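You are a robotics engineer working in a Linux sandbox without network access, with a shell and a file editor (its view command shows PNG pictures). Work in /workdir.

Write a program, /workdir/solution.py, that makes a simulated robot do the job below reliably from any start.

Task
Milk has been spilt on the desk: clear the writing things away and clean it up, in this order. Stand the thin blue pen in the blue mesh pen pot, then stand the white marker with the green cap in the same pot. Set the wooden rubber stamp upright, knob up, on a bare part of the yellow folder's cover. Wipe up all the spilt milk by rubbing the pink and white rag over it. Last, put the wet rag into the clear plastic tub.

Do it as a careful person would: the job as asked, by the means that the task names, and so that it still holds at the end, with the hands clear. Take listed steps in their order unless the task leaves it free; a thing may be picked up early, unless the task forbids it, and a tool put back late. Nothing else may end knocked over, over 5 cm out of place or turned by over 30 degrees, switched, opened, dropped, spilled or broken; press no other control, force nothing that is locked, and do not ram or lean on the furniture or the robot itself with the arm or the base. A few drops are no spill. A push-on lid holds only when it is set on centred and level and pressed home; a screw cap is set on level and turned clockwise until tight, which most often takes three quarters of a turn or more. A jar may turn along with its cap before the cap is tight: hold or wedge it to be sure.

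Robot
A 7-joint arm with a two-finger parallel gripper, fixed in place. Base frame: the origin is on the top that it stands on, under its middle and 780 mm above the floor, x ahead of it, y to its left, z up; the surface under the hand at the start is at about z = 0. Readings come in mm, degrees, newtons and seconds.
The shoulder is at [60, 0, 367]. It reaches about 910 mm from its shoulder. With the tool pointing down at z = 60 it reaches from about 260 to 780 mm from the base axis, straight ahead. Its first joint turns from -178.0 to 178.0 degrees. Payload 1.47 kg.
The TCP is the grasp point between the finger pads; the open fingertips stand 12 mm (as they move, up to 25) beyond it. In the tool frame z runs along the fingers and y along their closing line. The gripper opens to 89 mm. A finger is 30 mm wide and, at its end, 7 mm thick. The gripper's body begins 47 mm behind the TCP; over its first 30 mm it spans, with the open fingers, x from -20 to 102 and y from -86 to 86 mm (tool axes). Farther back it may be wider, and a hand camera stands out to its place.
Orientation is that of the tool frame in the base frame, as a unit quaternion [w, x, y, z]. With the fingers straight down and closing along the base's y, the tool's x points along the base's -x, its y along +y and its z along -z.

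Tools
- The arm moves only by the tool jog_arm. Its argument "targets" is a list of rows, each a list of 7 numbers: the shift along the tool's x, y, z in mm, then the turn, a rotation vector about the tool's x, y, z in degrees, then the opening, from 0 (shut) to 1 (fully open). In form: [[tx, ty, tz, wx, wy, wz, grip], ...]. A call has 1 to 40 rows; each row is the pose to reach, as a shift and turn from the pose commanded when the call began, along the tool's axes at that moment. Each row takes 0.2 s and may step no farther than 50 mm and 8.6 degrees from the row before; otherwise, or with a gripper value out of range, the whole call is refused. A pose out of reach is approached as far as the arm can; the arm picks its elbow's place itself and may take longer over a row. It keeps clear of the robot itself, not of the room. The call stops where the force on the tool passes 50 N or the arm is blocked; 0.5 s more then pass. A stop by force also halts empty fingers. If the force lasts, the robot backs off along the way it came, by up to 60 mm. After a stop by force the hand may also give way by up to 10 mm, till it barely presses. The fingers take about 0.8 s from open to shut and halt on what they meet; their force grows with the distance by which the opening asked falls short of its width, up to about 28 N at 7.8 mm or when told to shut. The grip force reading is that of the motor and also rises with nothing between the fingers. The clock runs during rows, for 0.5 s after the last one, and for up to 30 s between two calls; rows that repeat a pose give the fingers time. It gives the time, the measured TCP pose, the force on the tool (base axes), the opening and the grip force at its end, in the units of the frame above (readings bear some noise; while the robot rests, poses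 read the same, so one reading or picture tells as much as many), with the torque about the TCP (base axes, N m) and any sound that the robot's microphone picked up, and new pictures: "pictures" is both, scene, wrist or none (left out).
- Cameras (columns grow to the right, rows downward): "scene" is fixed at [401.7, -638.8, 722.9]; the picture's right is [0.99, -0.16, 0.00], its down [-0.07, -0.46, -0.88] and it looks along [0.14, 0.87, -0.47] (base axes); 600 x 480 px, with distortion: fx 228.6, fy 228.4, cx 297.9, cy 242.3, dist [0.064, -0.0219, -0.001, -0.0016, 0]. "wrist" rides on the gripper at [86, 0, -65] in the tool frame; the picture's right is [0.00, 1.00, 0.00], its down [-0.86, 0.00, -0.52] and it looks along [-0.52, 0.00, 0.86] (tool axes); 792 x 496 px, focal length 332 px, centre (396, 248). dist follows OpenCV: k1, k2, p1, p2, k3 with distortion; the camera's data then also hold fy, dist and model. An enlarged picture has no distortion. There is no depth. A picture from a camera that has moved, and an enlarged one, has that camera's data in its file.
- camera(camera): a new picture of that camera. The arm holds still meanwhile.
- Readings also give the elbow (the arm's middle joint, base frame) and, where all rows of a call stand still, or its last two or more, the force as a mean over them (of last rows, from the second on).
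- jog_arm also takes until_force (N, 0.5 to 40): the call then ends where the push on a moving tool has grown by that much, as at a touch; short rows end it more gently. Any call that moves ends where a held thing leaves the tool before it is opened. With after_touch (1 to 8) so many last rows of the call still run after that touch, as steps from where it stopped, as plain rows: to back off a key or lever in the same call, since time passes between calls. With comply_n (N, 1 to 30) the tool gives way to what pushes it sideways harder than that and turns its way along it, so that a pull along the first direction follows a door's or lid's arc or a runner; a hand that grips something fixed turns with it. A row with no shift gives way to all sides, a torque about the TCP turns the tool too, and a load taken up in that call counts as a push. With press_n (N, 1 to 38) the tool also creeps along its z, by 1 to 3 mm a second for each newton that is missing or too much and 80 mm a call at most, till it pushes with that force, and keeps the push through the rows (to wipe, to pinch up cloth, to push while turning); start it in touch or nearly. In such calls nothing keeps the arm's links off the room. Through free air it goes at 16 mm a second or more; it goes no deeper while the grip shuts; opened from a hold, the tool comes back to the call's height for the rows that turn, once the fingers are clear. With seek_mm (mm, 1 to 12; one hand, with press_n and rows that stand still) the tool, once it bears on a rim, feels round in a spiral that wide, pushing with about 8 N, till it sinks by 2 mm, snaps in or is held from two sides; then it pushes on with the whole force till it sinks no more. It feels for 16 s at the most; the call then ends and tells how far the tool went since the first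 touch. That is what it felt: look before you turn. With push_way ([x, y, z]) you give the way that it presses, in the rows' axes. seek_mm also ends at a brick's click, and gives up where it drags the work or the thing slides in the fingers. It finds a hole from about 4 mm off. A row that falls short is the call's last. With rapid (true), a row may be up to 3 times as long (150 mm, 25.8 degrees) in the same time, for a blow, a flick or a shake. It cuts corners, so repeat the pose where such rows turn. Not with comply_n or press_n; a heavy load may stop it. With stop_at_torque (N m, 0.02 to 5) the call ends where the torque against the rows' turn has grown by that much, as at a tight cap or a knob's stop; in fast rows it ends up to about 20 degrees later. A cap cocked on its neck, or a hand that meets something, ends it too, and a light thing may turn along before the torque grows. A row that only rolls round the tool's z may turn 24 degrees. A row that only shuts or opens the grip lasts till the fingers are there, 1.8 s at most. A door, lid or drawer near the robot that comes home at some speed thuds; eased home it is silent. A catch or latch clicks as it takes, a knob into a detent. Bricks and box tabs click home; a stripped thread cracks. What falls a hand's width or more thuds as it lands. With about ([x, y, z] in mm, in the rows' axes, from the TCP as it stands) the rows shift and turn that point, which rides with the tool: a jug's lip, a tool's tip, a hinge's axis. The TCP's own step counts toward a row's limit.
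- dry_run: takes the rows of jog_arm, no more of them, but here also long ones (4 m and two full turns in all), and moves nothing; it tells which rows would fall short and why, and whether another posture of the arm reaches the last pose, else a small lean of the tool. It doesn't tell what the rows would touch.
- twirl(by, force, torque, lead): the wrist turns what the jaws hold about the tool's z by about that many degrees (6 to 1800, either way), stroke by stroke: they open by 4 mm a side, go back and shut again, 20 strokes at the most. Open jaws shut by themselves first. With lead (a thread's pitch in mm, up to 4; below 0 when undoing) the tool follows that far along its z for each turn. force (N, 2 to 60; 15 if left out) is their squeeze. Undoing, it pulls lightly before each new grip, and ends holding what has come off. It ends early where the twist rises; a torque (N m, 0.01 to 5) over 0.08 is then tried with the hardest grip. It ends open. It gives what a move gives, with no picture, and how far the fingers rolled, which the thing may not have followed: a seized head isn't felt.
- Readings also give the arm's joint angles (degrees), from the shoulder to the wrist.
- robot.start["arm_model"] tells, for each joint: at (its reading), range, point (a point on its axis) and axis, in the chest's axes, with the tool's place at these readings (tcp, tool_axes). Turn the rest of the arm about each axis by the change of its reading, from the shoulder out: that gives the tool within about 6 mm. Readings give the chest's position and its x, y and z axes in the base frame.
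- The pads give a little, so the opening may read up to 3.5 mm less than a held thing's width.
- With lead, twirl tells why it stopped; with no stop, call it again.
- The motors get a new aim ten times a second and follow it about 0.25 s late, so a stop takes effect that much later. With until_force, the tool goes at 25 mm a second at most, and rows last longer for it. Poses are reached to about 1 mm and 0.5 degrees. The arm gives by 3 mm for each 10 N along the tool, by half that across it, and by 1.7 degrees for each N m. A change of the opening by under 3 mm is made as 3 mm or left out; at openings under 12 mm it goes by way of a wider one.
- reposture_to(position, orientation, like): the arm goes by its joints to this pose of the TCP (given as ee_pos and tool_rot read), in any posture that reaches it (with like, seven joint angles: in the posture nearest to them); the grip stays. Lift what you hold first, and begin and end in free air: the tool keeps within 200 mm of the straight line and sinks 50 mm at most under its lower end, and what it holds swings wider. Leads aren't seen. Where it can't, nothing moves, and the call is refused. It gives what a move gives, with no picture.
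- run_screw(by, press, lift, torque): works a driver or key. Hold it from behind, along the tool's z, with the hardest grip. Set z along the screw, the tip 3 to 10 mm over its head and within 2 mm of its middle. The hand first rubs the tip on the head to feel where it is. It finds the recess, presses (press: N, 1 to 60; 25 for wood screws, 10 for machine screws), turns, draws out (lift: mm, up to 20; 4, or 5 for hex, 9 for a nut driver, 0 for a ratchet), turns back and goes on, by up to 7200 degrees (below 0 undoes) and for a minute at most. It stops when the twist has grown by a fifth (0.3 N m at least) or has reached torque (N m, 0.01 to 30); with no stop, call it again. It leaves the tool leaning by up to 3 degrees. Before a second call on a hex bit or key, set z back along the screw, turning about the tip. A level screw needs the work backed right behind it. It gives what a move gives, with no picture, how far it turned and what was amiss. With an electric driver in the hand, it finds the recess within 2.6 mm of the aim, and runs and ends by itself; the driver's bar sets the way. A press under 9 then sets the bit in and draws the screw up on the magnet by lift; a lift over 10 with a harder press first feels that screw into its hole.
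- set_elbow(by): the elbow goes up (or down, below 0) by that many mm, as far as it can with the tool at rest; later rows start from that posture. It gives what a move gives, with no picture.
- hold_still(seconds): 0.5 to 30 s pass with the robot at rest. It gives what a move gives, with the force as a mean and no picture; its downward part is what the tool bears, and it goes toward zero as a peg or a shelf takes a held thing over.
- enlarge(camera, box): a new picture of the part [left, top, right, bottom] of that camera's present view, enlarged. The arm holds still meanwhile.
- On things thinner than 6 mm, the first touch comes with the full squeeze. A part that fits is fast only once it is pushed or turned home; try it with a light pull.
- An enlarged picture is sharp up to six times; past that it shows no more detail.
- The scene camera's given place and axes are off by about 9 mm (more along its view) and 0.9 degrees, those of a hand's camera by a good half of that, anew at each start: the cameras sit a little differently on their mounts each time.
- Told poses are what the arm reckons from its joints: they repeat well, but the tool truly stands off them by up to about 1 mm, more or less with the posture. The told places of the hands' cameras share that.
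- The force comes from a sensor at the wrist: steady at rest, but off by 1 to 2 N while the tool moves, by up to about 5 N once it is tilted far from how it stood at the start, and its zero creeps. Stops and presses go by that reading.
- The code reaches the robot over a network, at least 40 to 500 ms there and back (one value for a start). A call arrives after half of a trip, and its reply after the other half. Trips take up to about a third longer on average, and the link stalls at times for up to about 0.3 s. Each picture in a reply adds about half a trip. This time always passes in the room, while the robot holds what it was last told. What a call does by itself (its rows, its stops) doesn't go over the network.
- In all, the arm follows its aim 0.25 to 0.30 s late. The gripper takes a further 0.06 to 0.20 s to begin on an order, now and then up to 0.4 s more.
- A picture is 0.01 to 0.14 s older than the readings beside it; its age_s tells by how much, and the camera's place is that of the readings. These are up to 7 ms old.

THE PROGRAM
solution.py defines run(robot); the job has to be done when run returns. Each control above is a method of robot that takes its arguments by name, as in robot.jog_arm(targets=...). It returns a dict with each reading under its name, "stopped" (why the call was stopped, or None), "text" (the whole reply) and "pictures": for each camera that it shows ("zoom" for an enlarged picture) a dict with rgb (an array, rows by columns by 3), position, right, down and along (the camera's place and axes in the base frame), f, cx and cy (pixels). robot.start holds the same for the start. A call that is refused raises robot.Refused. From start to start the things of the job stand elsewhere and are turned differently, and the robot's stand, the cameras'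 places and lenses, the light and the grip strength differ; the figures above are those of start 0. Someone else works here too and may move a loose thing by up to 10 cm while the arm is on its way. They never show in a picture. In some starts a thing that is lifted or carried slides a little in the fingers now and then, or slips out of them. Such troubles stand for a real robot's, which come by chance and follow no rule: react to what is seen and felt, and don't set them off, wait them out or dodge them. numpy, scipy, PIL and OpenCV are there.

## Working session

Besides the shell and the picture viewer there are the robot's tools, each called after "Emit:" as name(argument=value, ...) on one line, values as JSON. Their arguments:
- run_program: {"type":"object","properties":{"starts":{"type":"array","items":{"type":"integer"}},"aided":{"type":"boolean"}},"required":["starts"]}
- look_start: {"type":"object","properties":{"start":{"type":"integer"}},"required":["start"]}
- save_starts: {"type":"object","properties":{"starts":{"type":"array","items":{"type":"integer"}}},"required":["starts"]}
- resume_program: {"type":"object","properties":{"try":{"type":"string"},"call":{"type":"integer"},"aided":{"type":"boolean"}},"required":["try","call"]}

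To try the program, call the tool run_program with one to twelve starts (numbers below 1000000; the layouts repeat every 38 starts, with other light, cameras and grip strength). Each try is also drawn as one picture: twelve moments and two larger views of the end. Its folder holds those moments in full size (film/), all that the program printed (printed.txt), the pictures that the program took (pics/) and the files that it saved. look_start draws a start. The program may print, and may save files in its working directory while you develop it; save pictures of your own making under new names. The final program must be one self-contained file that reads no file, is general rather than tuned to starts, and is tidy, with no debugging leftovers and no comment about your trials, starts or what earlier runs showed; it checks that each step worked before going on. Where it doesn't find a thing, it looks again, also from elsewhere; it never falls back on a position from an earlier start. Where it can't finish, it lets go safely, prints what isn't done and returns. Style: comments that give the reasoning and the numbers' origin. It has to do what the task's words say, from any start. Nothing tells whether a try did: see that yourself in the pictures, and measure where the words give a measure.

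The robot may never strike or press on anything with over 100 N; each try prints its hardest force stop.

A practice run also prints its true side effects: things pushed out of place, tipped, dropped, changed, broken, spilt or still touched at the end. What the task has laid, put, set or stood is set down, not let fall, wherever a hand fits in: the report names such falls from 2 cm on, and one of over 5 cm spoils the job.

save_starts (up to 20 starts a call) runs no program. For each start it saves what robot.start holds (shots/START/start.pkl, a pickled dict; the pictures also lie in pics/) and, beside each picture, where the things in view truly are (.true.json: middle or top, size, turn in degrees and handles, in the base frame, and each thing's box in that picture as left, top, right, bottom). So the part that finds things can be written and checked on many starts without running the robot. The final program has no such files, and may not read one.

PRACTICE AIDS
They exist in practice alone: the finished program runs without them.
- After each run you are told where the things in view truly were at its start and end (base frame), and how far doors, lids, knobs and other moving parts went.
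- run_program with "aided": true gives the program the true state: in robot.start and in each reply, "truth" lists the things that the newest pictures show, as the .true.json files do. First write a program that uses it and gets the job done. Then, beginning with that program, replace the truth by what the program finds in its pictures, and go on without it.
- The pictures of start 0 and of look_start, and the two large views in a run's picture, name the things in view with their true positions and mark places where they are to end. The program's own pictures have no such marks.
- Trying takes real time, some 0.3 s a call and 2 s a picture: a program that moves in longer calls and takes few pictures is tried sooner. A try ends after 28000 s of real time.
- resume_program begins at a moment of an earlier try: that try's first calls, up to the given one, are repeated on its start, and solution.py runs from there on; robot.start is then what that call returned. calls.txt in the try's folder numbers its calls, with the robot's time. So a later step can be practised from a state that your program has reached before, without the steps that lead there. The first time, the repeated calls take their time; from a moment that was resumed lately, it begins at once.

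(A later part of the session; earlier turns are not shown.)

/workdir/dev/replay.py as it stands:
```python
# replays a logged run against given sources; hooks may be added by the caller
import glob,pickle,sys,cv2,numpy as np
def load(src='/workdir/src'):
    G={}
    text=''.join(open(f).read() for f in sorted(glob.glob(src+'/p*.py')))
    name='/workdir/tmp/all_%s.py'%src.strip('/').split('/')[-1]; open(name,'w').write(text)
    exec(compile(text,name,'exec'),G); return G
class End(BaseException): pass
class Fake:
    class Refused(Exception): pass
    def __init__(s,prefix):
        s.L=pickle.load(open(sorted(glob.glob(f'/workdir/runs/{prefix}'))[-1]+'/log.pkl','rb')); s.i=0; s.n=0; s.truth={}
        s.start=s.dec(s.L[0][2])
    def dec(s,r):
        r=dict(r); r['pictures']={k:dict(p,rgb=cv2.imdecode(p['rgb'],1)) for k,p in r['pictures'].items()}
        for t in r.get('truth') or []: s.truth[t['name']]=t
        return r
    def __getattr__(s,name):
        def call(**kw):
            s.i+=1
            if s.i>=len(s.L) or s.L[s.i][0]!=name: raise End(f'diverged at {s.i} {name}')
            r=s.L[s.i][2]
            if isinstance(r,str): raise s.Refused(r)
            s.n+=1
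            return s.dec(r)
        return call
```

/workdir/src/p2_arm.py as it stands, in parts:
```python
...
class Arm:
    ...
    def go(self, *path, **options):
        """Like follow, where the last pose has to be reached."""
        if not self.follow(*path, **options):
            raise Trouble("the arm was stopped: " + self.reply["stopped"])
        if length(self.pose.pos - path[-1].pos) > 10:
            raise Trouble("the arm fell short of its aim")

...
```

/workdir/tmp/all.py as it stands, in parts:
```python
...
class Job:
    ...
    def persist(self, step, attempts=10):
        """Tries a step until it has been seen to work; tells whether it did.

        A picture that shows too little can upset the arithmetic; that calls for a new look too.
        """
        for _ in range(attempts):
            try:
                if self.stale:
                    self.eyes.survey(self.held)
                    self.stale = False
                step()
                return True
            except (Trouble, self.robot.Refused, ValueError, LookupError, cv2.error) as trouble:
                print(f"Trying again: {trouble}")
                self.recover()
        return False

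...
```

View /workdir/runs/049_start500/film.png

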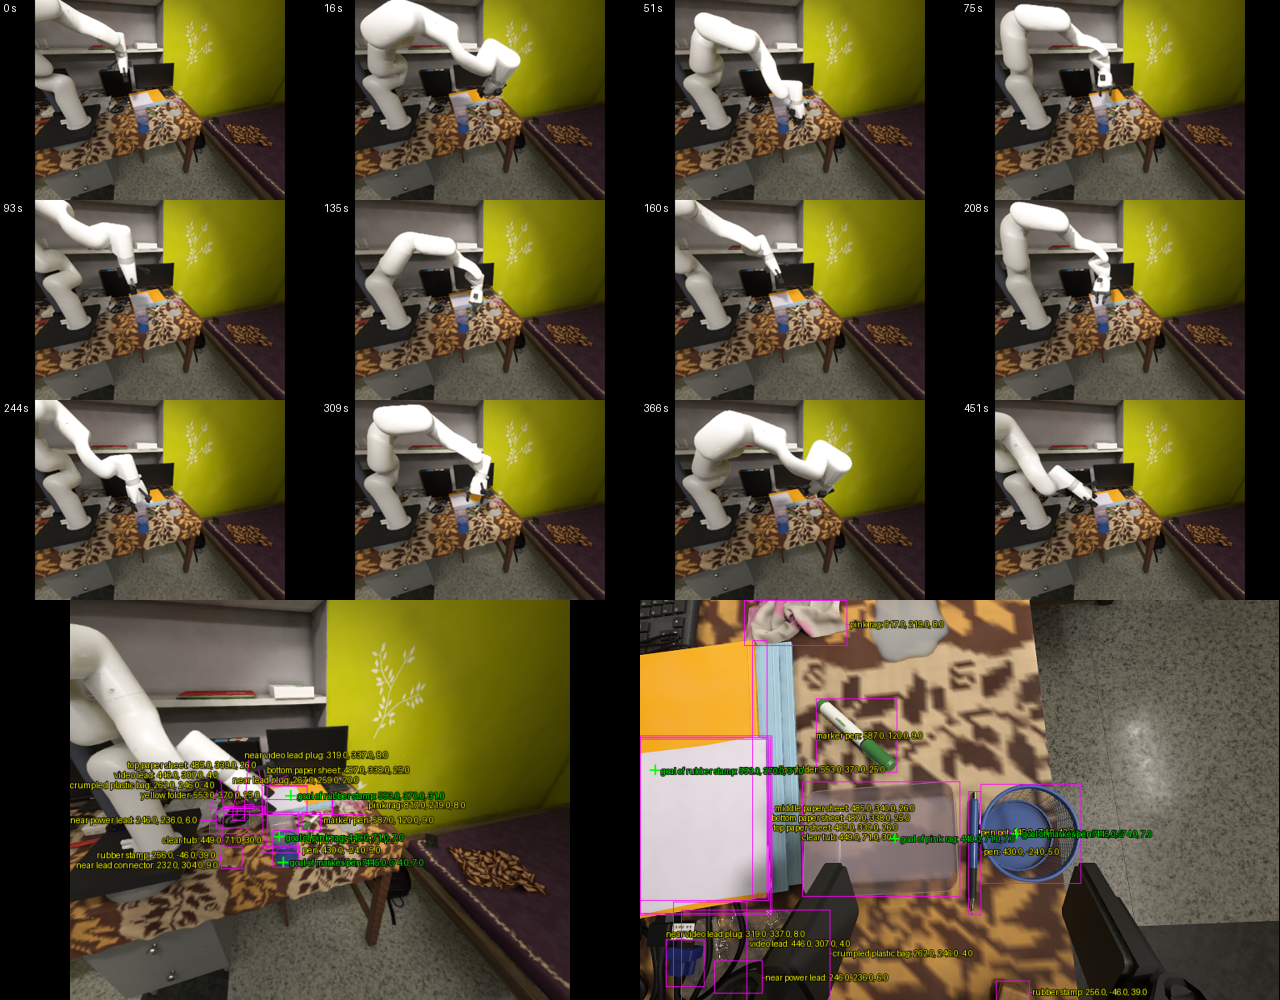

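View /workdir/runs/049_start518/film.png

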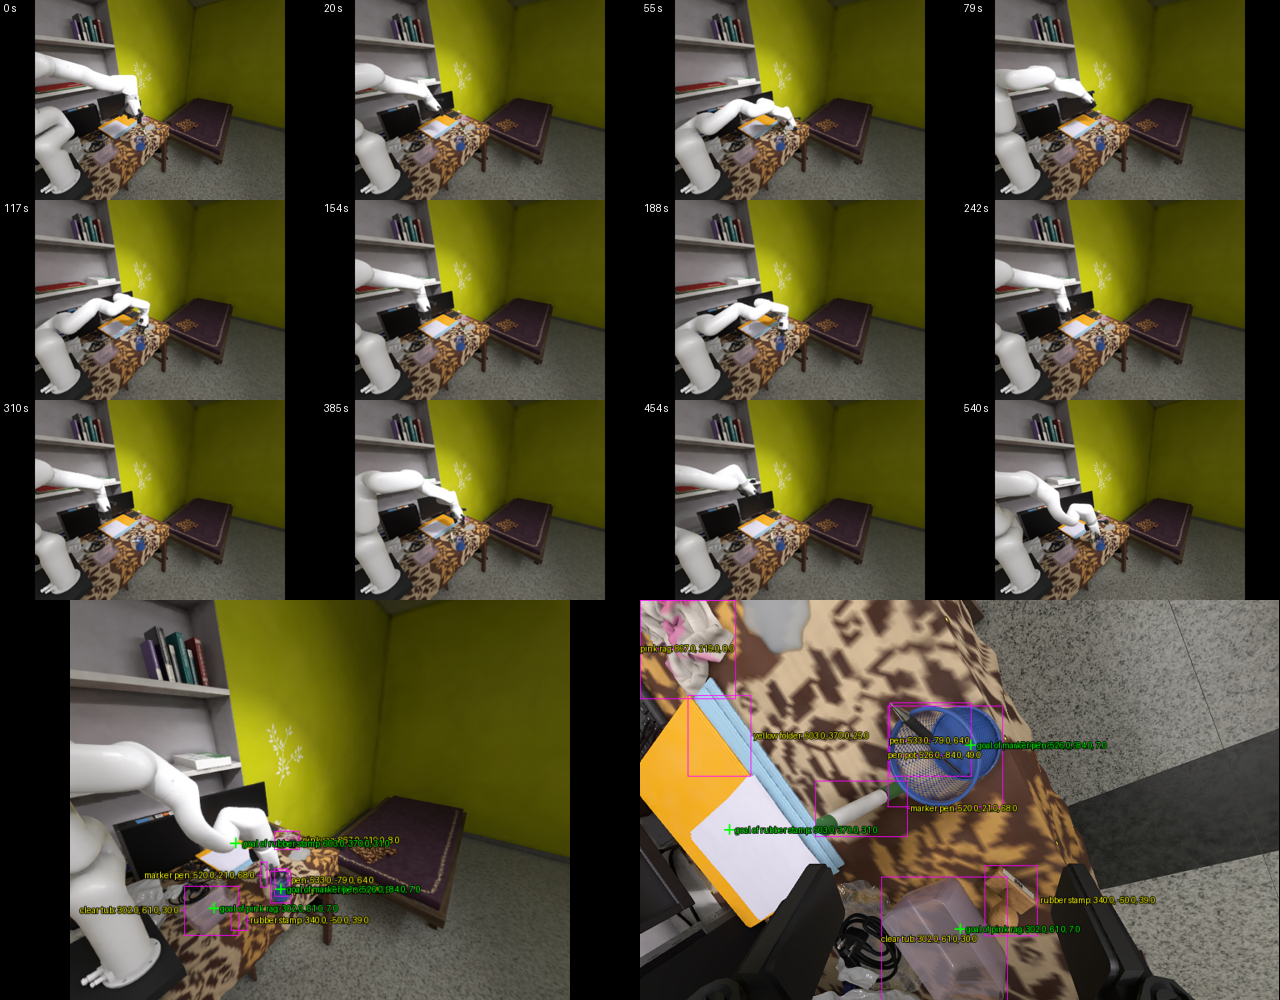

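```bash
cd /workdir; cat dev/x_falls.py
```

```text
## 10:15 UTC v6 (bak/solution_v6.py, bak/src13)
v6 = v5 + less memory (two colour maps per view, survey maps dropped, looped sweeps). dev/x_mem.py measures it.


# ---- development add-on: opens the fingers somewhere on the way, and notes where the thing lands ----
import time, traceback
_random = np.random.default_rng(int(time.time() * 1000) % 100000)
_NOTES, _STATE = [], {'left': 0}
_carry = Arm.carry
def _dropping(self, plan, rise, solids, routes):
    job = _STATE['job']
    if not _STATE['left']:
        return _carry(self, plan, rise, solids, routes)
    def go(*path):
        poses = self.waypoints(path, 34)
        k = int(_random.integers(0, len(poses.pos) - 2))
        rows = self.rows(self.pose, pick(poses, slice(0, k + 4)))
        for row in rows[k:]:
            row[6] = (self.width + 16) / FULL_OPENING
        self.reply = self.robot.jog_arm(targets=rows[:40])
        at = compose(pick(poses, min(k + 1, len(poses.pos) - 1)), job.grip)
        _STATE['drop'] = (job.held, k, len(poses.pos), at, (poses.pos[k + 1] - poses.pos[k]) / 0.2)
        self.set_jaws(50); self.rest(2.0)
        _STATE['left'] -= 1
        raise Trouble('STAGED')
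    self.go = go
    try:
        return _carry(self, plan, rise, solids, routes)
    finally:
        del self.go
Arm.carry = _dropping
_survey = Eyes.survey
def _noting(self, held):
    _survey(self, held)
    if 'drop' in _STATE:
        thing, k, n, at, v = _STATE.pop('drop')
        S = self.scene
        depth = (S.chart.depth(S.top) - S.chart.depth(~S.top)).astype(np.float32)
        end = None if thing in S.lost or thing not in S.poses else S.poses[thing]
        R = S.room.rot
        note = dict(thing=thing.name, row=f'{k}/{n}', at=(at.pos @ R).round().tolist(), axis=(at.rot[:, 2] @ R).round(2).tolist(), v=(v @ R).round().tolist(), edge=round(float(lookup(depth, S.chart.cell(at.pos)))),
                    moved=None if end is None else ((end.pos - at.pos) @ R)[:2].round().tolist(), z=None if end is None else round(end.pos[2]), up=None if end is None else round(abs(end.rot[2, 2]), 2))
        _NOTES.append(repr(note))
        if end is not None and S.in_pot(thing):
            _NOTES.append('in the pot')
Eyes.survey = _noting
_print = print
def print(line):
    _NOTES.append(line)
def run(robot):
    job = _STATE['job'] = Job(robot)
    try:
        for step, count in ((job.stand_pen, 4), (job.stand_marker, 2)):
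            _STATE['left'] = count
            if not job.persist(step, count + 4):
                _print('FAILED', step.__name__, _NOTES[-1])
                break
    except Exception:
        _print(traceback.format_exc()[-500:])
    open('falls.txt', 'w').write('\n'.join(_NOTES) + '\n')
```

```bash
cd /workdir && sed -n 1,175p src/p4*
```

```text
# ----------------------------------------------------------------------------------
# Finding things. A rigid thing is a set of coloured edges; its pose is the one at which
# the pictures show each colour inside its edge and not outside. Sizes are from pictures.
# ----------------------------------------------------------------------------------

# A faint edge may have its own colour on both sides; there any step in the picture counts.
Edge = namedtuple("Edge", "colour weight inside outside faint", defaults=[False])
Fit = namedtuple("Fit", "pose score")


def edge(colour, weight, points, outward, depths, faint=False):
    """Pairs of probes astride an outline; mixed depths give both a wide and a sharp optimum."""
    depth = np.resize(np.array(depths, float), points.shape[-2])[:, None]
    return Edge(colour, weight, points - depth * outward, points + depth * outward, faint)


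def circle(count):
    return heading(np.arange(count) * 360 / count)


def yaws(step, span=360):
    return turn(UP, np.arange(0.0, span, step))


def oblong(half_x, half_y, count):
    """Points along the straight parts of a rectangle's four sides, and their outward normals."""
    normals = np.repeat(circle(4), count, 0)
    along = np.cross(UP, normals) * np.tile(np.linspace(-0.75, 0.75, count), 4)[:, None]
    return (normals + along) * [half_x, half_y, 0], normals


class Stick:
    """A pen or marker. Its z runs from the end that should stand uppermost to the other one."""
    sure = 0.55                          # the least score that is taken for a sighting
    slants, best_slant = np.arange(40, 101, 10), 58      # between the fingers and its lower end
    rise = 118.0                         # it comes down from 20 mm over the pot's rim
    rolls = np.arange(0.0, 360, 15)      # the turns about its axis at which it can lie

    def __init__(self, name, half, radius, bands, holds, pot_allowance):
        self.name, self.half, self.radius = name, half, radius
        self.pot_allowance = pot_allowance      # makes up for the contrast that is lost in the pot
        self.bands = bands      # colour, from, to, weight
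        # Place along z, and its cost: near an end, for the pot is deep; the middle if need be.
        self.holds = holds + [(place, 15) for place in (-23, -8, 8, 23)]
        self.colour, begin, end, _ = bands[0]
        self.coloured = np.linspace(begin + 20, end - 20, 3)
        self.spheres = np.array([(0, 0, z, radius)
                                 for z in np.linspace(radius - half, half - radius, 15)])

    def ends(self, pose):
        """Both ends, the lower one first."""
        reach = self.half * pose.rot[:, 2] * math.copysign(1, pose.rot[2, 2])
        return pose.pos - reach, pose.pos + reach

    def solid(self, pose):
        return rod(*self.ends(pose), self.radius + 1)

    def edges(self, eye):
        front = unit(level(eye))[:, None]
        side = np.cross(UP, front)
        for colour, begin, end, weight in self.bands:
            count = max(2, round((end - begin) / 8))
            middle = np.linspace(begin + 3, end - 3, count).repeat(2)[:, None] * UP
            outward = side * np.resize([1, -1], 2 * count)[:, None]
            yield edge(colour, 0.75 * weight, middle + self.radius * outward, outward,
                       [2, 2, 3.5, 3.5])
            ends = np.tile([begin, end], 3)[:, None] * UP + 0.8 * self.radius * front
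            yield edge(colour, 0.25 * weight, ends, np.tile([-1, 1], 3)[:, None] * UP,
                       [1.5, 1.5, 3, 3, 6, 6])


class Pot:
    """The mesh is nearly clear; its solid floor and its rim show."""
    name, sure = "pot", 0.42
    radius, height, floor = 40.0, 98.0, 2.0

    def solid(self, pose):
        return wall(lambda p: length(level(p - pose.pos)) - self.radius + 1, self.height)

    def edges(self, eye):
        outward = circle(24)
        yield edge("blue", 0.4, self.radius * outward + self.floor * UP, outward, [3, 6, 12])
        rim = (self.radius - 1) * outward + (self.height - 3) * UP
        across = unit(np.cross(np.cross(UP, outward), eye[:, None] - rim))
        yield Edge("blue", 0.6, rim, rim + np.resize([5, 7, -6], 24)[:, None] * across)


class Tub:
    """Its long side is its x. The floor shows best; the rim where no wall lies behind it."""
    name, sure = "tub", 0.3
    half, height, floor = np.array([80.0, 55.0]), 60.0, 4.0

    def beyond_rim(self, pose, points):
        return outside(np.abs((points - pose.pos) @ pose.rot[:, :2]) - self.half)

    def solid(self, pose):
        return wall(lambda p: self.beyond_rim(pose, p) + 2, self.height)

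    def edges(self, eye):
        floor, outward = oblong(*(self.half - 6), 8)
        yield edge("lilac", 0.6, floor, outward, [3, 6, 12, 20])
        rim = oblong(*self.half, 8)[0] + self.height * UP
        facing = dot(eye[:, None] - rim, outward - 0.1 * UP) > 0
        yield edge("lilac", 0.4, np.where(facing, floor, rim), outward, [2, 4, 8])


class Folder:
    """The yellow cover, on a sloping stack. Its x is its long side; x and y lead off the robot."""
    name, half = "folder", np.array([175.0, 124.5])

    def solid(self, pose):
        # The blue folders under it stand out by up to 50 mm toward the robot.
        return block(pose.pos + pose.rot @ [3, -25, -28], pose.rot, np.array([182, 150, 30]))


class Stamp:
    """Its origin is the middle of its sole, its x the sole's long side. It is held by its knob."""
    name, sure = "stamp", 0.5
    half, knob, radius = np.array([31.0, 16.0, 10.5]), 62.0, 15.5
    # As for the sticks: place along z and its cost. The knob's middle is best; its neck will do.
    holds, slants, best_slant = [(knob, 0), (50, 8)], np.arange(0, 121, 10), 30
    rise, rolls = 40.0, np.array([90.0, 270.0])
    spheres = np.array([(0, 0, knob, radius)]
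                       + [(x, y, 10, 10) for x in (-22, 0, 22) for y in (-7, 7)])

    def solid(self, pose):
        body = block(pose.pos + self.half[2] * pose.rot[:, 2], pose.rot, self.half)
        handle = rod(pose.pos, pose.pos + self.knob * pose.rot[:, 2], self.radius + 1)
        return lambda p: np.minimum(body(p), handle(p))

    def edges(self, eye):
        """On the cloth's orange it shows by a fine outline alone, round a knob without pattern."""
        towards, knob = unit(eye - self.knob * UP), self.knob * UP
        outward = circle(20) @ frame(towards, np.cross(towards, UP + 1e-3)).mT
        yield edge("wood", 0.45, knob + self.radius * outward, outward, [1.3], faint=True)
        yield edge("wood", -0.25, knob + 0.6 * self.radius * outward, outward, [1.3], faint=True)
        yield edge("raised wood", 0.1, knob + self.radius * outward, outward, [3, 7])
        # The block's outline is made of two of the four rounded edges along each axis.
        axes, signs, shares = combinations(range(3), [1, -1], [-0.7, 0, 0.7])
        along = np.eye(3)[axes]
        outward = signs[:, None] * unit(np.cross(along, eye[:, None]))
        rim = (np.sign(outward) + shares[:, None] * along + UP) * (self.half - 1.6)
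        yield edge("wood", 0.25, rim, outward, [1.3], faint=True)
        core = np.vstack([knob + 10 * circle(8), np.outer([25, 35, 45, 53, 61, 70], UP),
                          np.stack(combinations([-24, -10, 10, 24], [-9, 9], 16), -1)])
        yield Edge("raised wood", 0.3, core, None)


class Block:
    """The stamp's block, with its z along its long side. It is pinched between sole and top."""
    place, radius = Pose(Stamp.half[2] * UP, turn([0, 1, 0], 90.0)), Stamp.half[2]
    # 29 mm out, a finger passes the handle's foot and still has 17 mm of the block.
    holds, slants, best_slant = [(-29, 10), (29, 10)], np.arange(70, 131, 10), 90


class Rag:
    """A pinched fold holds the fingers 3.6 mm apart; the rest hangs 145 mm below their tips."""
    name, radius, rise = "rag", 1.0, 185.0
    spheres = np.array([(0, 0, -80, 45), (0, 0, -125, 45.0)])
    hull = np.vstack([radius * circle(8) + z * UP
                      for radius, z in ((22, 8), (60, -70), (60, -155))])


PEN = Stick("pen", 71, 4.8, [("blue", -62, 20, 0.65), ("dark", 20, 53, 0.35)],
            [(-52, 0), (-45, 0.4), (-36, 1.5), (42, 2.5), (34, 3.5)], 0.13)
MARKER = Stick("marker", 68, 9, [("green", -68, -20, 0.55), ("white", -20, 61, 0.35),
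                                 ("green", 61, 68, 0.1)],
               [(-52, 0), (-45, 0.4), (-37, 1.5), (52, 1), (45, 1.4), (37, 2.5)], 0.27)
POT, TUB, FOLDER, STAMP, RAG = Pot(), Tub(), Folder(), Stamp(), Rag()
RIGID = (POT, TUB, PEN, MARKER, STAMP)      # the pot first: the sticks are also sought in it


def contrast(view, part, inside, outside):
```

```bash
cd /workdir && sed -n 175,320p src/p4*; cat dev/offline.py; grep -l "left the tool\|isn't in the fingers" runs/*/printed.txt | wc -l; ls runs | wc -l
```

```text
def contrast(view, part, inside, outside):
    """How clearly the view shows an edge at each pair of probes, and whether it shows them."""
    colour, seen = lookup(view.colour(part.colour), inside), lookup(view.clear, inside)
    if outside is None:
        return colour, seen
    seen = seen * lookup(view.clear, outside)
    if part.faint:
        step = ramp(length(lookup(view.logs, inside) - lookup(view.logs, outside)), 0.04, 0.2)
        return step * (0.3 + 0.7 * colour), seen
    return colour - lookup(view.colour(part.colour), outside), seen


def probe(thing, poses, views):
    """For each edge: its weight, each probe's contrast summed over views, and how many see it."""
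    for parts in zip(*(thing.edges(apply(poses.rot.mT, view.place - poses.pos)) for view in views)):
        total, sight = 0, 0
        for view, part in zip(views, parts):
            values, seen = contrast(view, part, *(
                None if probes is None else view.pixel(poses.pos[:, None] + probes @ poses.rot.mT)
                for probes in (part.inside, part.outside)))
            total, sight = total + values * seen, sight + seen
        yield parts[0].weight, total, sight


def score(thing, poses, views):
    """For each pose, the mean contrast across the thing's edges: 1 at best, about 0 by chance."""
    # What few of the views show, or only in part, doesn't count in full.
    enough = np.interp(len(views), [1, 2, 7], [0.6, 0.8, 2.5])
    return sum(weight * total.mean(1) / np.maximum(sight.mean(1), enough)
               for weight, total, sight in probe(thing, poses, views))


def share_in_view(thing, poses, view):
    return np.mean([sight.mean(1) for _, _, sight in probe(thing, poses, [view])], 0)


def change_since(thing, poses, view, earlier):
    """The share of a thing's contrast that has changed since earlier views from the same place.

    Only probes count that are in sight both times; 0.15 is added to the whole, for the noise.
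    """
    change, whole = 0, 0.15
    for (weight, now, seen), (_, then, sight) in zip(probe(thing, poses, [view]),
                                                     probe(thing, poses, earlier)):
        then = then / np.maximum(sight, 1)
        change = change + weight * (then * seen - now * np.minimum(sight, 1)).mean(1)
        whole = whole + weight * then.mean(1)
    return np.abs(change) / np.maximum(whole, 0.15)


def freedoms(shifts, turns):
    """The ways in which a fit may move a thing: rows of a shift and a turn, each a first step."""
    return np.array([[*s, 0, 0, 0] for s in shifts] + [[0, 0, 0, *t] for t in turns], float)


SLIDING = freedoms(4 * np.eye(3)[:2], [6 * UP])
FLOATING = freedoms(4 * np.eye(3), 4 * np.eye(3))


def fit(thing, starts, views, ways, keep=8, doubt=lambda poses: 0):
    """Cross-entropy search: a cloud of poses round each good start draws in on its best sixth."""
    def merit(poses):
        return score(thing, poses, views) - doubt(poses)

    poses = pick(starts, np.argsort(-merit(starts))[:keep])
    random, count, size = np.random.default_rng(0), len(poses.pos), 18 * len(ways)
    mean, cloud = np.zeros((count, 1, len(ways))), np.tile(np.eye(len(ways)), (count, 1, 1))

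    def moved(steps):
        moves = steps @ ways
        turns = turn(moves[..., 3:], length(moves[..., 3:]))
        return Pose((poses.pos[:, None] + moves[..., :3]).reshape(-1, 3),
                    (turns @ poses.rot[:, None]).reshape(-1, 3, 3))

    for rounds in range(3 * len(ways)):
        steps = random.normal(size=(len(mean), size, len(ways))) @ np.linalg.cholesky(cloud).mT
        scores = merit(moved(mean + steps)).reshape(-1, size)
        best = np.take_along_axis(steps, np.argsort(-scores)[:, :size // 6, None], 1)
        mean = mean + best.mean(1, keepdims=True)
        cloud = 0.4 * cloud + 0.6 * best.mT @ best / (size // 6)
        if rounds == 3:      # by now the two best clouds have shown themselves
            left = np.argsort(-scores.max(1))[:2]
            poses, mean, cloud = pick(poses, left), mean[left], cloud[left]
    scores = merit(moved(mean))
    return Fit(pick(moved(mean), scores.argmax()), scores.max())


def fit_in_pot(stick, pot, views):
    """The likeliest of all the ways in which a stick can stand in the pot.

    The pen's blue is lost against the pot's, so a stroke of its colour also counts where it is
    darker than both its sides. A view counts as far as it shows the stick from the side.
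    """
    disc = (35 - stick.radius) * np.vstack([k / 4 * circle(max(6 * k, 1)) for k in range(5)])
    mouth = np.vstack([disc[:37], (37 - stick.radius) * circle(60)]) + (POT.height - 2) * UP
    foot, top, sign = combinations(range(len(disc)), range(len(mouth)), [1, -1])
    upward = unit(mouth[top] - disc[foot])
    poses = Pose(pot.pos + disc[foot] + 3 * UP + stick.half * upward,
                 frame(sign[:, None] * upward, np.array([0, 1.0, 0])))
    scores, axes = stick.pot_allowance, poses.rot[:, None, :, 2]
    for colour, begin, end, _ in stick.bands:
        middle = poses.pos[:, None] + np.arange(begin + 4, end, 8.0)[:, None] * axes
        total, sight = 0, 0
        for view in views:
            side, pixels = np.cross(axes, unit(view.place - middle)), view.pixel(middle)
            across = view.pixel(middle + stick.radius * unit(side)) - pixels
            maps = np.dstack([view.colour(colour), view.logs[..., 2]])
            left, right, *inner = (lookup(maps, pixels + radii * across)
                                   for radii in (-1.55, 1.55, -0.5, 0.5))
            share, light = np.moveaxis(np.mean(inner, 0), -1, 0)
            steps = [np.maximum(share - beside[..., 0],
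                                share * ramp(beside[..., 1] - light, 0, 0.25))
                     for beside in (left, right)]
            seen = lookup(view.clear, pixels) * ramp(length(side), 0.1, 0.45)
            total, sight = total + (np.minimum(*steps) * seen).mean(1), sight + seen.mean(1)
        scores = scores + total / np.maximum(sight, 1.3) / len(stick.bands)
    return Fit(pick(poses, scores.argmax()), scores.max())


def overlay(views, colour, points):
    """How far the views that see these points agree that they have the colour."""
    total = sum(view.sample(view.colour(colour), points) for view in views)
    return total / np.maximum(sum(view.sample(view.clear, points) for view in views), 1)


def peaks(chart, values, size, count):
    """The places of the strongest patches of about this size."""
    values = blur(values, size / chart.step / 3)
    rows, columns = np.nonzero((values >= cv2.dilate(values, chart.disc(size))) & (values > 0.05))
    best = np.argsort(-values[rows, columns])[:count]
    return chart.point(columns[best], rows[best])


def patches(mask):
    """The connected parts of a mask, largest first."""
    labels, count = ndimage.label(mask)
    return [labels == i + 1 for i in np.argsort(-np.bincount(labels.ravel())[1:])[:min(count, 12)]]


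def spread(points, rots, anchors=0):
    """Poses of all these orientations that bring a place along the thing's z to each point."""
    point, rot, anchor = combinations(np.arange(len(points)), np.arange(len(rots)), anchors)
    return Pose(points[point] - anchor[:, None] * rots[rot, :, 2], rots[rot])
# rebuilds views and a scene from the pictures of a clean run
import sys,glob,json,cv2,numpy as np
sys.path.insert(0,'/workdir/dev')
from replay import load
globals().update(load(__import__('os').environ.get('SRC','/workdir/src')))
def pic(run,n):
    f=glob.glob(f'/workdir/runs/{run}/pics/{n:03d}_*.png')[0]
    d=json.load(open(f[:-4]+'.json')); d['rgb']=cv2.imread(f)[...,::-1].copy(); d['kind']=f.split('_')[-1][:-4]; return d
def numbers(run,kind='wrist'):
    return sorted(int(f.split('/')[-1].split('_')[0]) for f in glob.glob(f'/workdir/runs/{run}/pics/*_{kind}.png'))
def tool_of(p):
    A=np.stack([p[k] for k in('right','down','along')],-1)
    L=np.array([[0,1,0],[-0.857,0,-0.515],[-0.515,0,0.857]]).T
    u,_,vt=np.linalg.svd(A@L.T); R=u@vt
    return Pose(np.array(p['position'])-R@CAMERA_PLACE,R)
class Off:
    def __init__(s,run,first):
        s.run=run; s.err=(np.zeros(6),np.zeros(2))
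        v=[s.view(n) for n in first[:-6]]; plane=Pose(25*UP,np.eye(3))
        s.scene=S=Scene(folder_outline(v,plane)); views=[s.view(n) for n in first[-6:]]
        mount,ag=calibrate(views,itertools.combinations(views,2),Chart(S.room.rot@[520,0,0],480,1.5),[5,.5])
        s.err=mount,colour_cast(views,S.poses[FOLDER])
        for v in views: v.correct(*s.err)
        S.survey=S.first_survey=views; S.map_cover(views); S.map_top(views); S.map_milk(views); S.map_rag(views)
        for t in RIGID: S.search(t,views)
    def view(s,n,width=88.8,rag=False):
        p=pic(s.run,n); tool=tool_of(p); load=[]
        if rag:
            tips=tool.pos+fingertip(0)*tool.rot[:,2]; load=[tips+np.vstack([RAG.hull,-RAG.hull@tool.rot.T])]
        v=View(p,finger_outlines(tool,width),load); v.correct(*s.err); v.n=n; return v
52
214
```

```bash
cd /workdir && grep -H "left the tool\|isn't in the fingers" runs/0[2-4]*/printed.txt | grep -v "^runs/049" | cut -c1-150 | sed 's/; the commanded.*//; s/Trying again: //; s/the arm was stopped: //' | tail -70; grep -c "" runs/049_start518/calls.txt; ls runs/049_start518/pics | grep wrist.png | tr '\n' ' '
```

```text
runs/020_start214/printed.txt:stopped in row 8: the held thing left the tool
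runs/020_start214/printed.txt:stopped in row 4: the held thing left the tool
runs/020_start218/printed.txt:the marker isn't in the fingers
runs/020_start221/printed.txt:the pen isn't in the fingers
runs/020_start221/printed.txt:stopped in row 4: the held thing left the tool
runs/020_start221/printed.txt:stopped in row 4: the held thing left the tool
runs/020_start221/printed.txt:stopped in row 8: the held thing left the tool
runs/021_start263/printed.txt:the marker isn't in the fingers
runs/022_start243/printed.txt:stopped in row 4: the held thing left the tool
runs/022_start249/printed.txt:stopped in row 4: the held thing left the tool
runs/022_start250/printed.txt:the marker isn't in the fingers
runs/022_start253/printed.txt:stopped in row 4: the held thing left the tool
runs/022_start278/printed.txt:stopped in row 4: the held thing left the tool
runs/022_start278/printed.txt:stopped in row 5: the held thing left the tool
runs/023_start1008/printed.txt:the pen isn't in the fingers
runs/023_start1011/printed.txt:stopped in row 23: the held thing left the tool
runs/023_start1011/printed.txt:stopped in row 1: the held thing left the tool
runs/023_start1022/printed.txt:the marker isn't in the fingers
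runs/027_start228/printed.txt:the pen isn't in the fingers
runs/028_start5001/printed.txt:the pen isn't in the fingers
runs/028_start5001/printed.txt:stopped in row 4: the held thing left the tool
runs/028_start5001/printed.txt:stopped in row 7: the held thing left the tool
runs/028_start5001/printed.txt:stopped in row 19: the held thing left the tool
runs/029_start5004/printed.txt:the pen isn't in the fingers
runs/030_start5012/printed.txt:the pen isn't in the fingers
runs/030_start5013/printed.txt:stopped in row 4: the held thing left the tool
runs/030_start5014/printed.txt:stopped in row 16: the held thing left the tool
runs/030_start5014/printed.txt:the marker isn't in the fingers
runs/030_start5014/printed.txt:the held thing left the tool
runs/030_start5014/printed.txt:stopped in row 4: the held thing left the tool
runs/030_start5015/printed.txt:stopped in row 5: the held thing left the tool
runs/030_start5017/printed.txt:the pen isn't in the fingers
runs/030_start5017/printed.txt:stopped in row 4: the held thing left the tool
runs/030_start5017/printed.txt:stopped in row 4: the held thing left the tool
runs/030_start5020/printed.txt:the pen isn't in the fingers
runs/031_start5014/printed.txt:the held thing left the tool
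runs/031_start5014/printed.txt:the stamp isn't in the fingers
runs/035_start5029/printed.txt:the pen isn't in the fingers
runs/035_start5031/printed.txt:the marker isn't in the fingers
runs/037_start348/printed.txt:stopped in row 4: the held thing left the tool
runs/037_start348/printed.txt:stopped in row 15: the held thing left the tool
runs/037_start348/printed.txt:stopped in row 12: the held thing left the tool
runs/038_start393/printed.txt:stopped in row 14: the held thing left the tool
runs/038_start393/printed.txt:stopped in row 27: the held thing left the tool
runs/038_start396/printed.txt:stopped in row 4: the held thing left the tool
runs/038_start396/printed.txt:stopped in row 1: the held thing left the tool
runs/039_start427/printed.txt:the marker isn't in the fingers
runs/040_start5032/printed.txt:stopped in row 5: the held thing left the tool
runs/040_start5032/printed.txt:stopped in row 19: the held thing left the tool
runs/040_start5032/printed.txt:stopped in row 10: the held thing left the tool
runs/040_start5037/printed.txt:stopped in row 5: the held thing left the tool
runs/040_start5037/printed.txt:stopped in row 10: the held thing left the tool
runs/040_start5038/printed.txt:stopped in row 5: the held thing left the tool
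runs/040_start5039/printed.txt:stopped in row 4: the held thing left the tool
runs/040_start5039/printed.txt:stopped in row 4: the held thing left the tool
runs/042_start5032/printed.txt:stopped in row 12: the held thing left the tool
runs/046_start5043/printed.txt:stopped in row 4: the held thing left the tool
runs/046_start5044/printed.txt:the pen isn't in the fingers
runs/046_start5045/printed.txt:the held thing left the tool
runs/047_start5045/printed.txt:stopped in row 4: the held thing left the tool
runs/048_start5055/printed.txt:the pen isn't in the fingers
runs/048_start5059/printed.txt:the pen isn't in the fingers
runs/048_start5061/printed.txt:stopped in row 4: the held thing left the tool
runs/048_start5061/printed.txt:stopped in row 19: the held thing left the tool
307
000_wrist.png 006_wrist.png 008_wrist.png 010_wrist.png 014_wrist.png 016_wrist.png 020_wrist.png 022_wrist.png 028_wrist.png 032_wrist.png 043_wrist.png 054_wrist.png 057_wrist.png 060_wrist.png 063_wrist.png 066_wrist.png 069_wrist.png 075_wrist.png 079_wrist.png 095_wrist.png 097_wrist.png 101_wrist.png 103_wrist.png 106_wrist.png 109_wrist.png 115_wrist.png 119_wrist.png 129_wrist.png 140_wrist.png 142_wrist.png 145_wrist.png 147_wrist.png 151_wrist.png 153_wrist.png 159_wrist.png 162_wrist.png 172_wrist.png 188_wrist.png 190_wrist.png 193_wrist.png 195_wrist.png 198_wrist.png 201_wrist.png 207_wrist.png 210_wrist.png 220_wrist.png 230_wrist.png 232_wrist.png 235_wrist.png 237_wrist.png 240_wrist.png 242_wrist.png 246_wrist.png 248_wrist.png 250_wrist.png 252_wrist.png 254_wrist.png 256_wrist.png 260_wrist.png 262_wrist.png 265_wrist.png 267_wrist.png 270_wrist.png 272_wrist.png 276_wrist.png 278_wrist.png 280_wrist.png 282_wrist.png 284_wrist.png 286_wrist.png 289_wrist.png 293_wrist.png 296_wrist.png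 298_wrist.png 301_wrist.png 303_wrist.png 306_wrist.png 309_wrist.png 311_wrist.png 313_wrist.png 315_wrist.png 317_wrist.png 320_wrist.png 322_wrist.png 326_wrist.png 328_wrist.png 331_wrist.png 333_wrist.png 336_wrist.png 338_wrist.png 340_wrist.png 342_wrist.png 344_wrist.png 347_wrist.png 
```

```bash
cd /workdir && sed -n '1,30p;200,250p' runs/049_start518/calls.txt | cut -c1-170; sed -n 275,321p src/p5*; sed -n 1,14p src/p6*
```

```text
1 0.1 s camera
2 1.6 s jog_arm
3 4.0 s reposture_to
4 6.5 s reposture_to
5 6.7 s camera
6 8.4 s reposture_to
7 8.7 s camera
8 10.4 s reposture_to
9 10.7 s camera
10 11.1 s enlarge
11 15.0 s reposture_to
12 15.3 s camera
13 19.3 s reposture_to
14 19.7 s camera
15 20.0 s enlarge
16 22.1 s reposture_to
17 22.4 s camera
18 24.4 s reposture_to
19 24.7 s camera
20 25.0 s enlarge
21 40.1 s jog_arm
22 42.7 s reposture_to
23 42.9 s dry_run
24 43.2 s camera
25 43.6 s enlarge
26 49.2 s jog_arm
27 49.4 s camera
28 49.8 s enlarge
29 51.6 s hold_still
30 54.5 s jog_arm
200 370.2 s reposture_to
201 370.5 s camera
202 374.7 s reposture_to
203 374.9 s camera
204 375.3 s enlarge
205 377.4 s reposture_to
206 377.7 s camera
207 379.7 s reposture_to
208 380.0 s camera
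209 380.3 s enlarge
210 385.4 s reposture_to
211 385.6 s camera
212 387.3 s reposture_to
213 387.5 s camera
214 390.1 s reposture_to
215 390.3 s camera
216 394.6 s reposture_to
217 394.8 s camera
218 396.6 s reposture_to
219 396.9 s camera
220 398.7 s reposture_to
221 399.0 s camera
222 406.0 s jog_arm
223 408.4 s reposture_to
224 408.6 s camera
225 410.4 s reposture_to
226 410.7 s camera
227 411.0 s enlarge
228 415.5 s reposture_to
229 415.7 s camera
230 420.1 s reposture_to
231 420.4 s camera
232 420.7 s enlarge
233 423.0 s reposture_to
234 423.2 s camera
235 425.3 s reposture_to
236 425.6 s camera
237 425.9 s enlarge
238 431.1 s reposture_to
239 431.3 s camera
240 432.9 s reposture_to
241 433.2 s camera
242 435.7 s reposture_to
243 436.0 s camera
244 439.9 s reposture_to
245 440.1 s camera
246 441.9 s reposture_to
247 442.2 s camera
248 443.9 s reposture_to
249 444.2 s camera
250 451.6 s jog_arm
                    & chart.closed(cloth | patch, 12)
                return

    def in_sight(self, eye, points):
        """Whether nothing stands between the points on the desk and the eye."""
        rays = points[:, None] + unit(eye - points)[:, None] * np.arange(0.0, 280, 6)[:, None]
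        return gap(self.solids(), rays, 0) > 4

    def milk_seen(self, views):
        """The milk that the views agree on.

        The cloth's sheen looks like a film of milk, though from one side only. So where no second
        view can tell, only plain white counts.
        """
        points, milk = self.chart.points[self.wettable], np.zeros_like(self.wettable)
        seen = np.array([view.sample(view.clear, points) * self.in_sight(view.place, points)
                         for view in views])
        milky, white = ([view.sample(view.colour(colour), points) for view in views]
                        for colour in ("milky", "white"))
        shown = seen * np.where(seen.sum(0) > 1.5, milky, white)
        milk[self.wettable] = shown.sum(0) / np.maximum(seen.sum(0), 1) > 0.6
        return self.chart.opened(milk, 2.5)

    def rag_area(self, views, height):
        """The pink and white patch with the most pink, as it shows at a height; or None."""
        chart = self.chart
        points = chart.points + height * UP
        pink = overlay(views, "pink", points) * self.in_range
        white = overlay(views, "ivory", points) * (chart.grown(pink > 0.25, 45) & self.top)
        if self.milk is not None:
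            white[chart.grown(self.milk, 4)] = 0
        whole = chart.opened(chart.closed(pink + white > 0.4, 7), 8)
        rag = max(patches(whole), key=lambda patch: pink[patch].sum(), default=whole)
        return rag if chart.area(pink * rag) > 150 else None

    def map_rag(self, views):
        self.rag = self.rag_area(views, 10)      # about the height of its folds

    def rag_has_moved(self, views):
        """Whether the desk's cloth now shows where the rag lay."""
        return overlay(views, "cloth", self.chart.points[self.rag] + 10 * UP).mean() > 0.4

    def rag_in_tub(self, views):
        """Whether the rag shows in the tub, and neither beside it nor over its rim."""
        beyond = TUB.beyond_rim(self.poses[TUB], self.chart.points) > 6
        areas = [rag for rag in (self.rag_area(views, z) for z in (15, 45)) if rag is not None]
        return bool(areas) and all(self.chart.area(rag & beyond) < 250 for rag in areas)


# ----------------------------------------------------------------------------------
# Candidate poses. Each function gives tool poses with their costs; the arm's reach is
# weighed afterwards. Called again after a fresh look, it lists them in the same order.
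# All places to put something down are asked for alike: (scene, thing, grip, opening).
# ----------------------------------------------------------------------------------

Candidates = namedtuple("Candidates", "poses cost")
Plan = namedtuple("Plan", "cost index pose joints")
HOVER = 55.0            # the hand comes down to a grip from this far above it
BRUSH = 4.0             # how far a finger may push the light tub aside, where there is no other way
WIPING_ROOM = 11.0      # kept between other things and the wiping arm,
BUNCH = 22.0            # or the bunched rag of this radius round the tips
```

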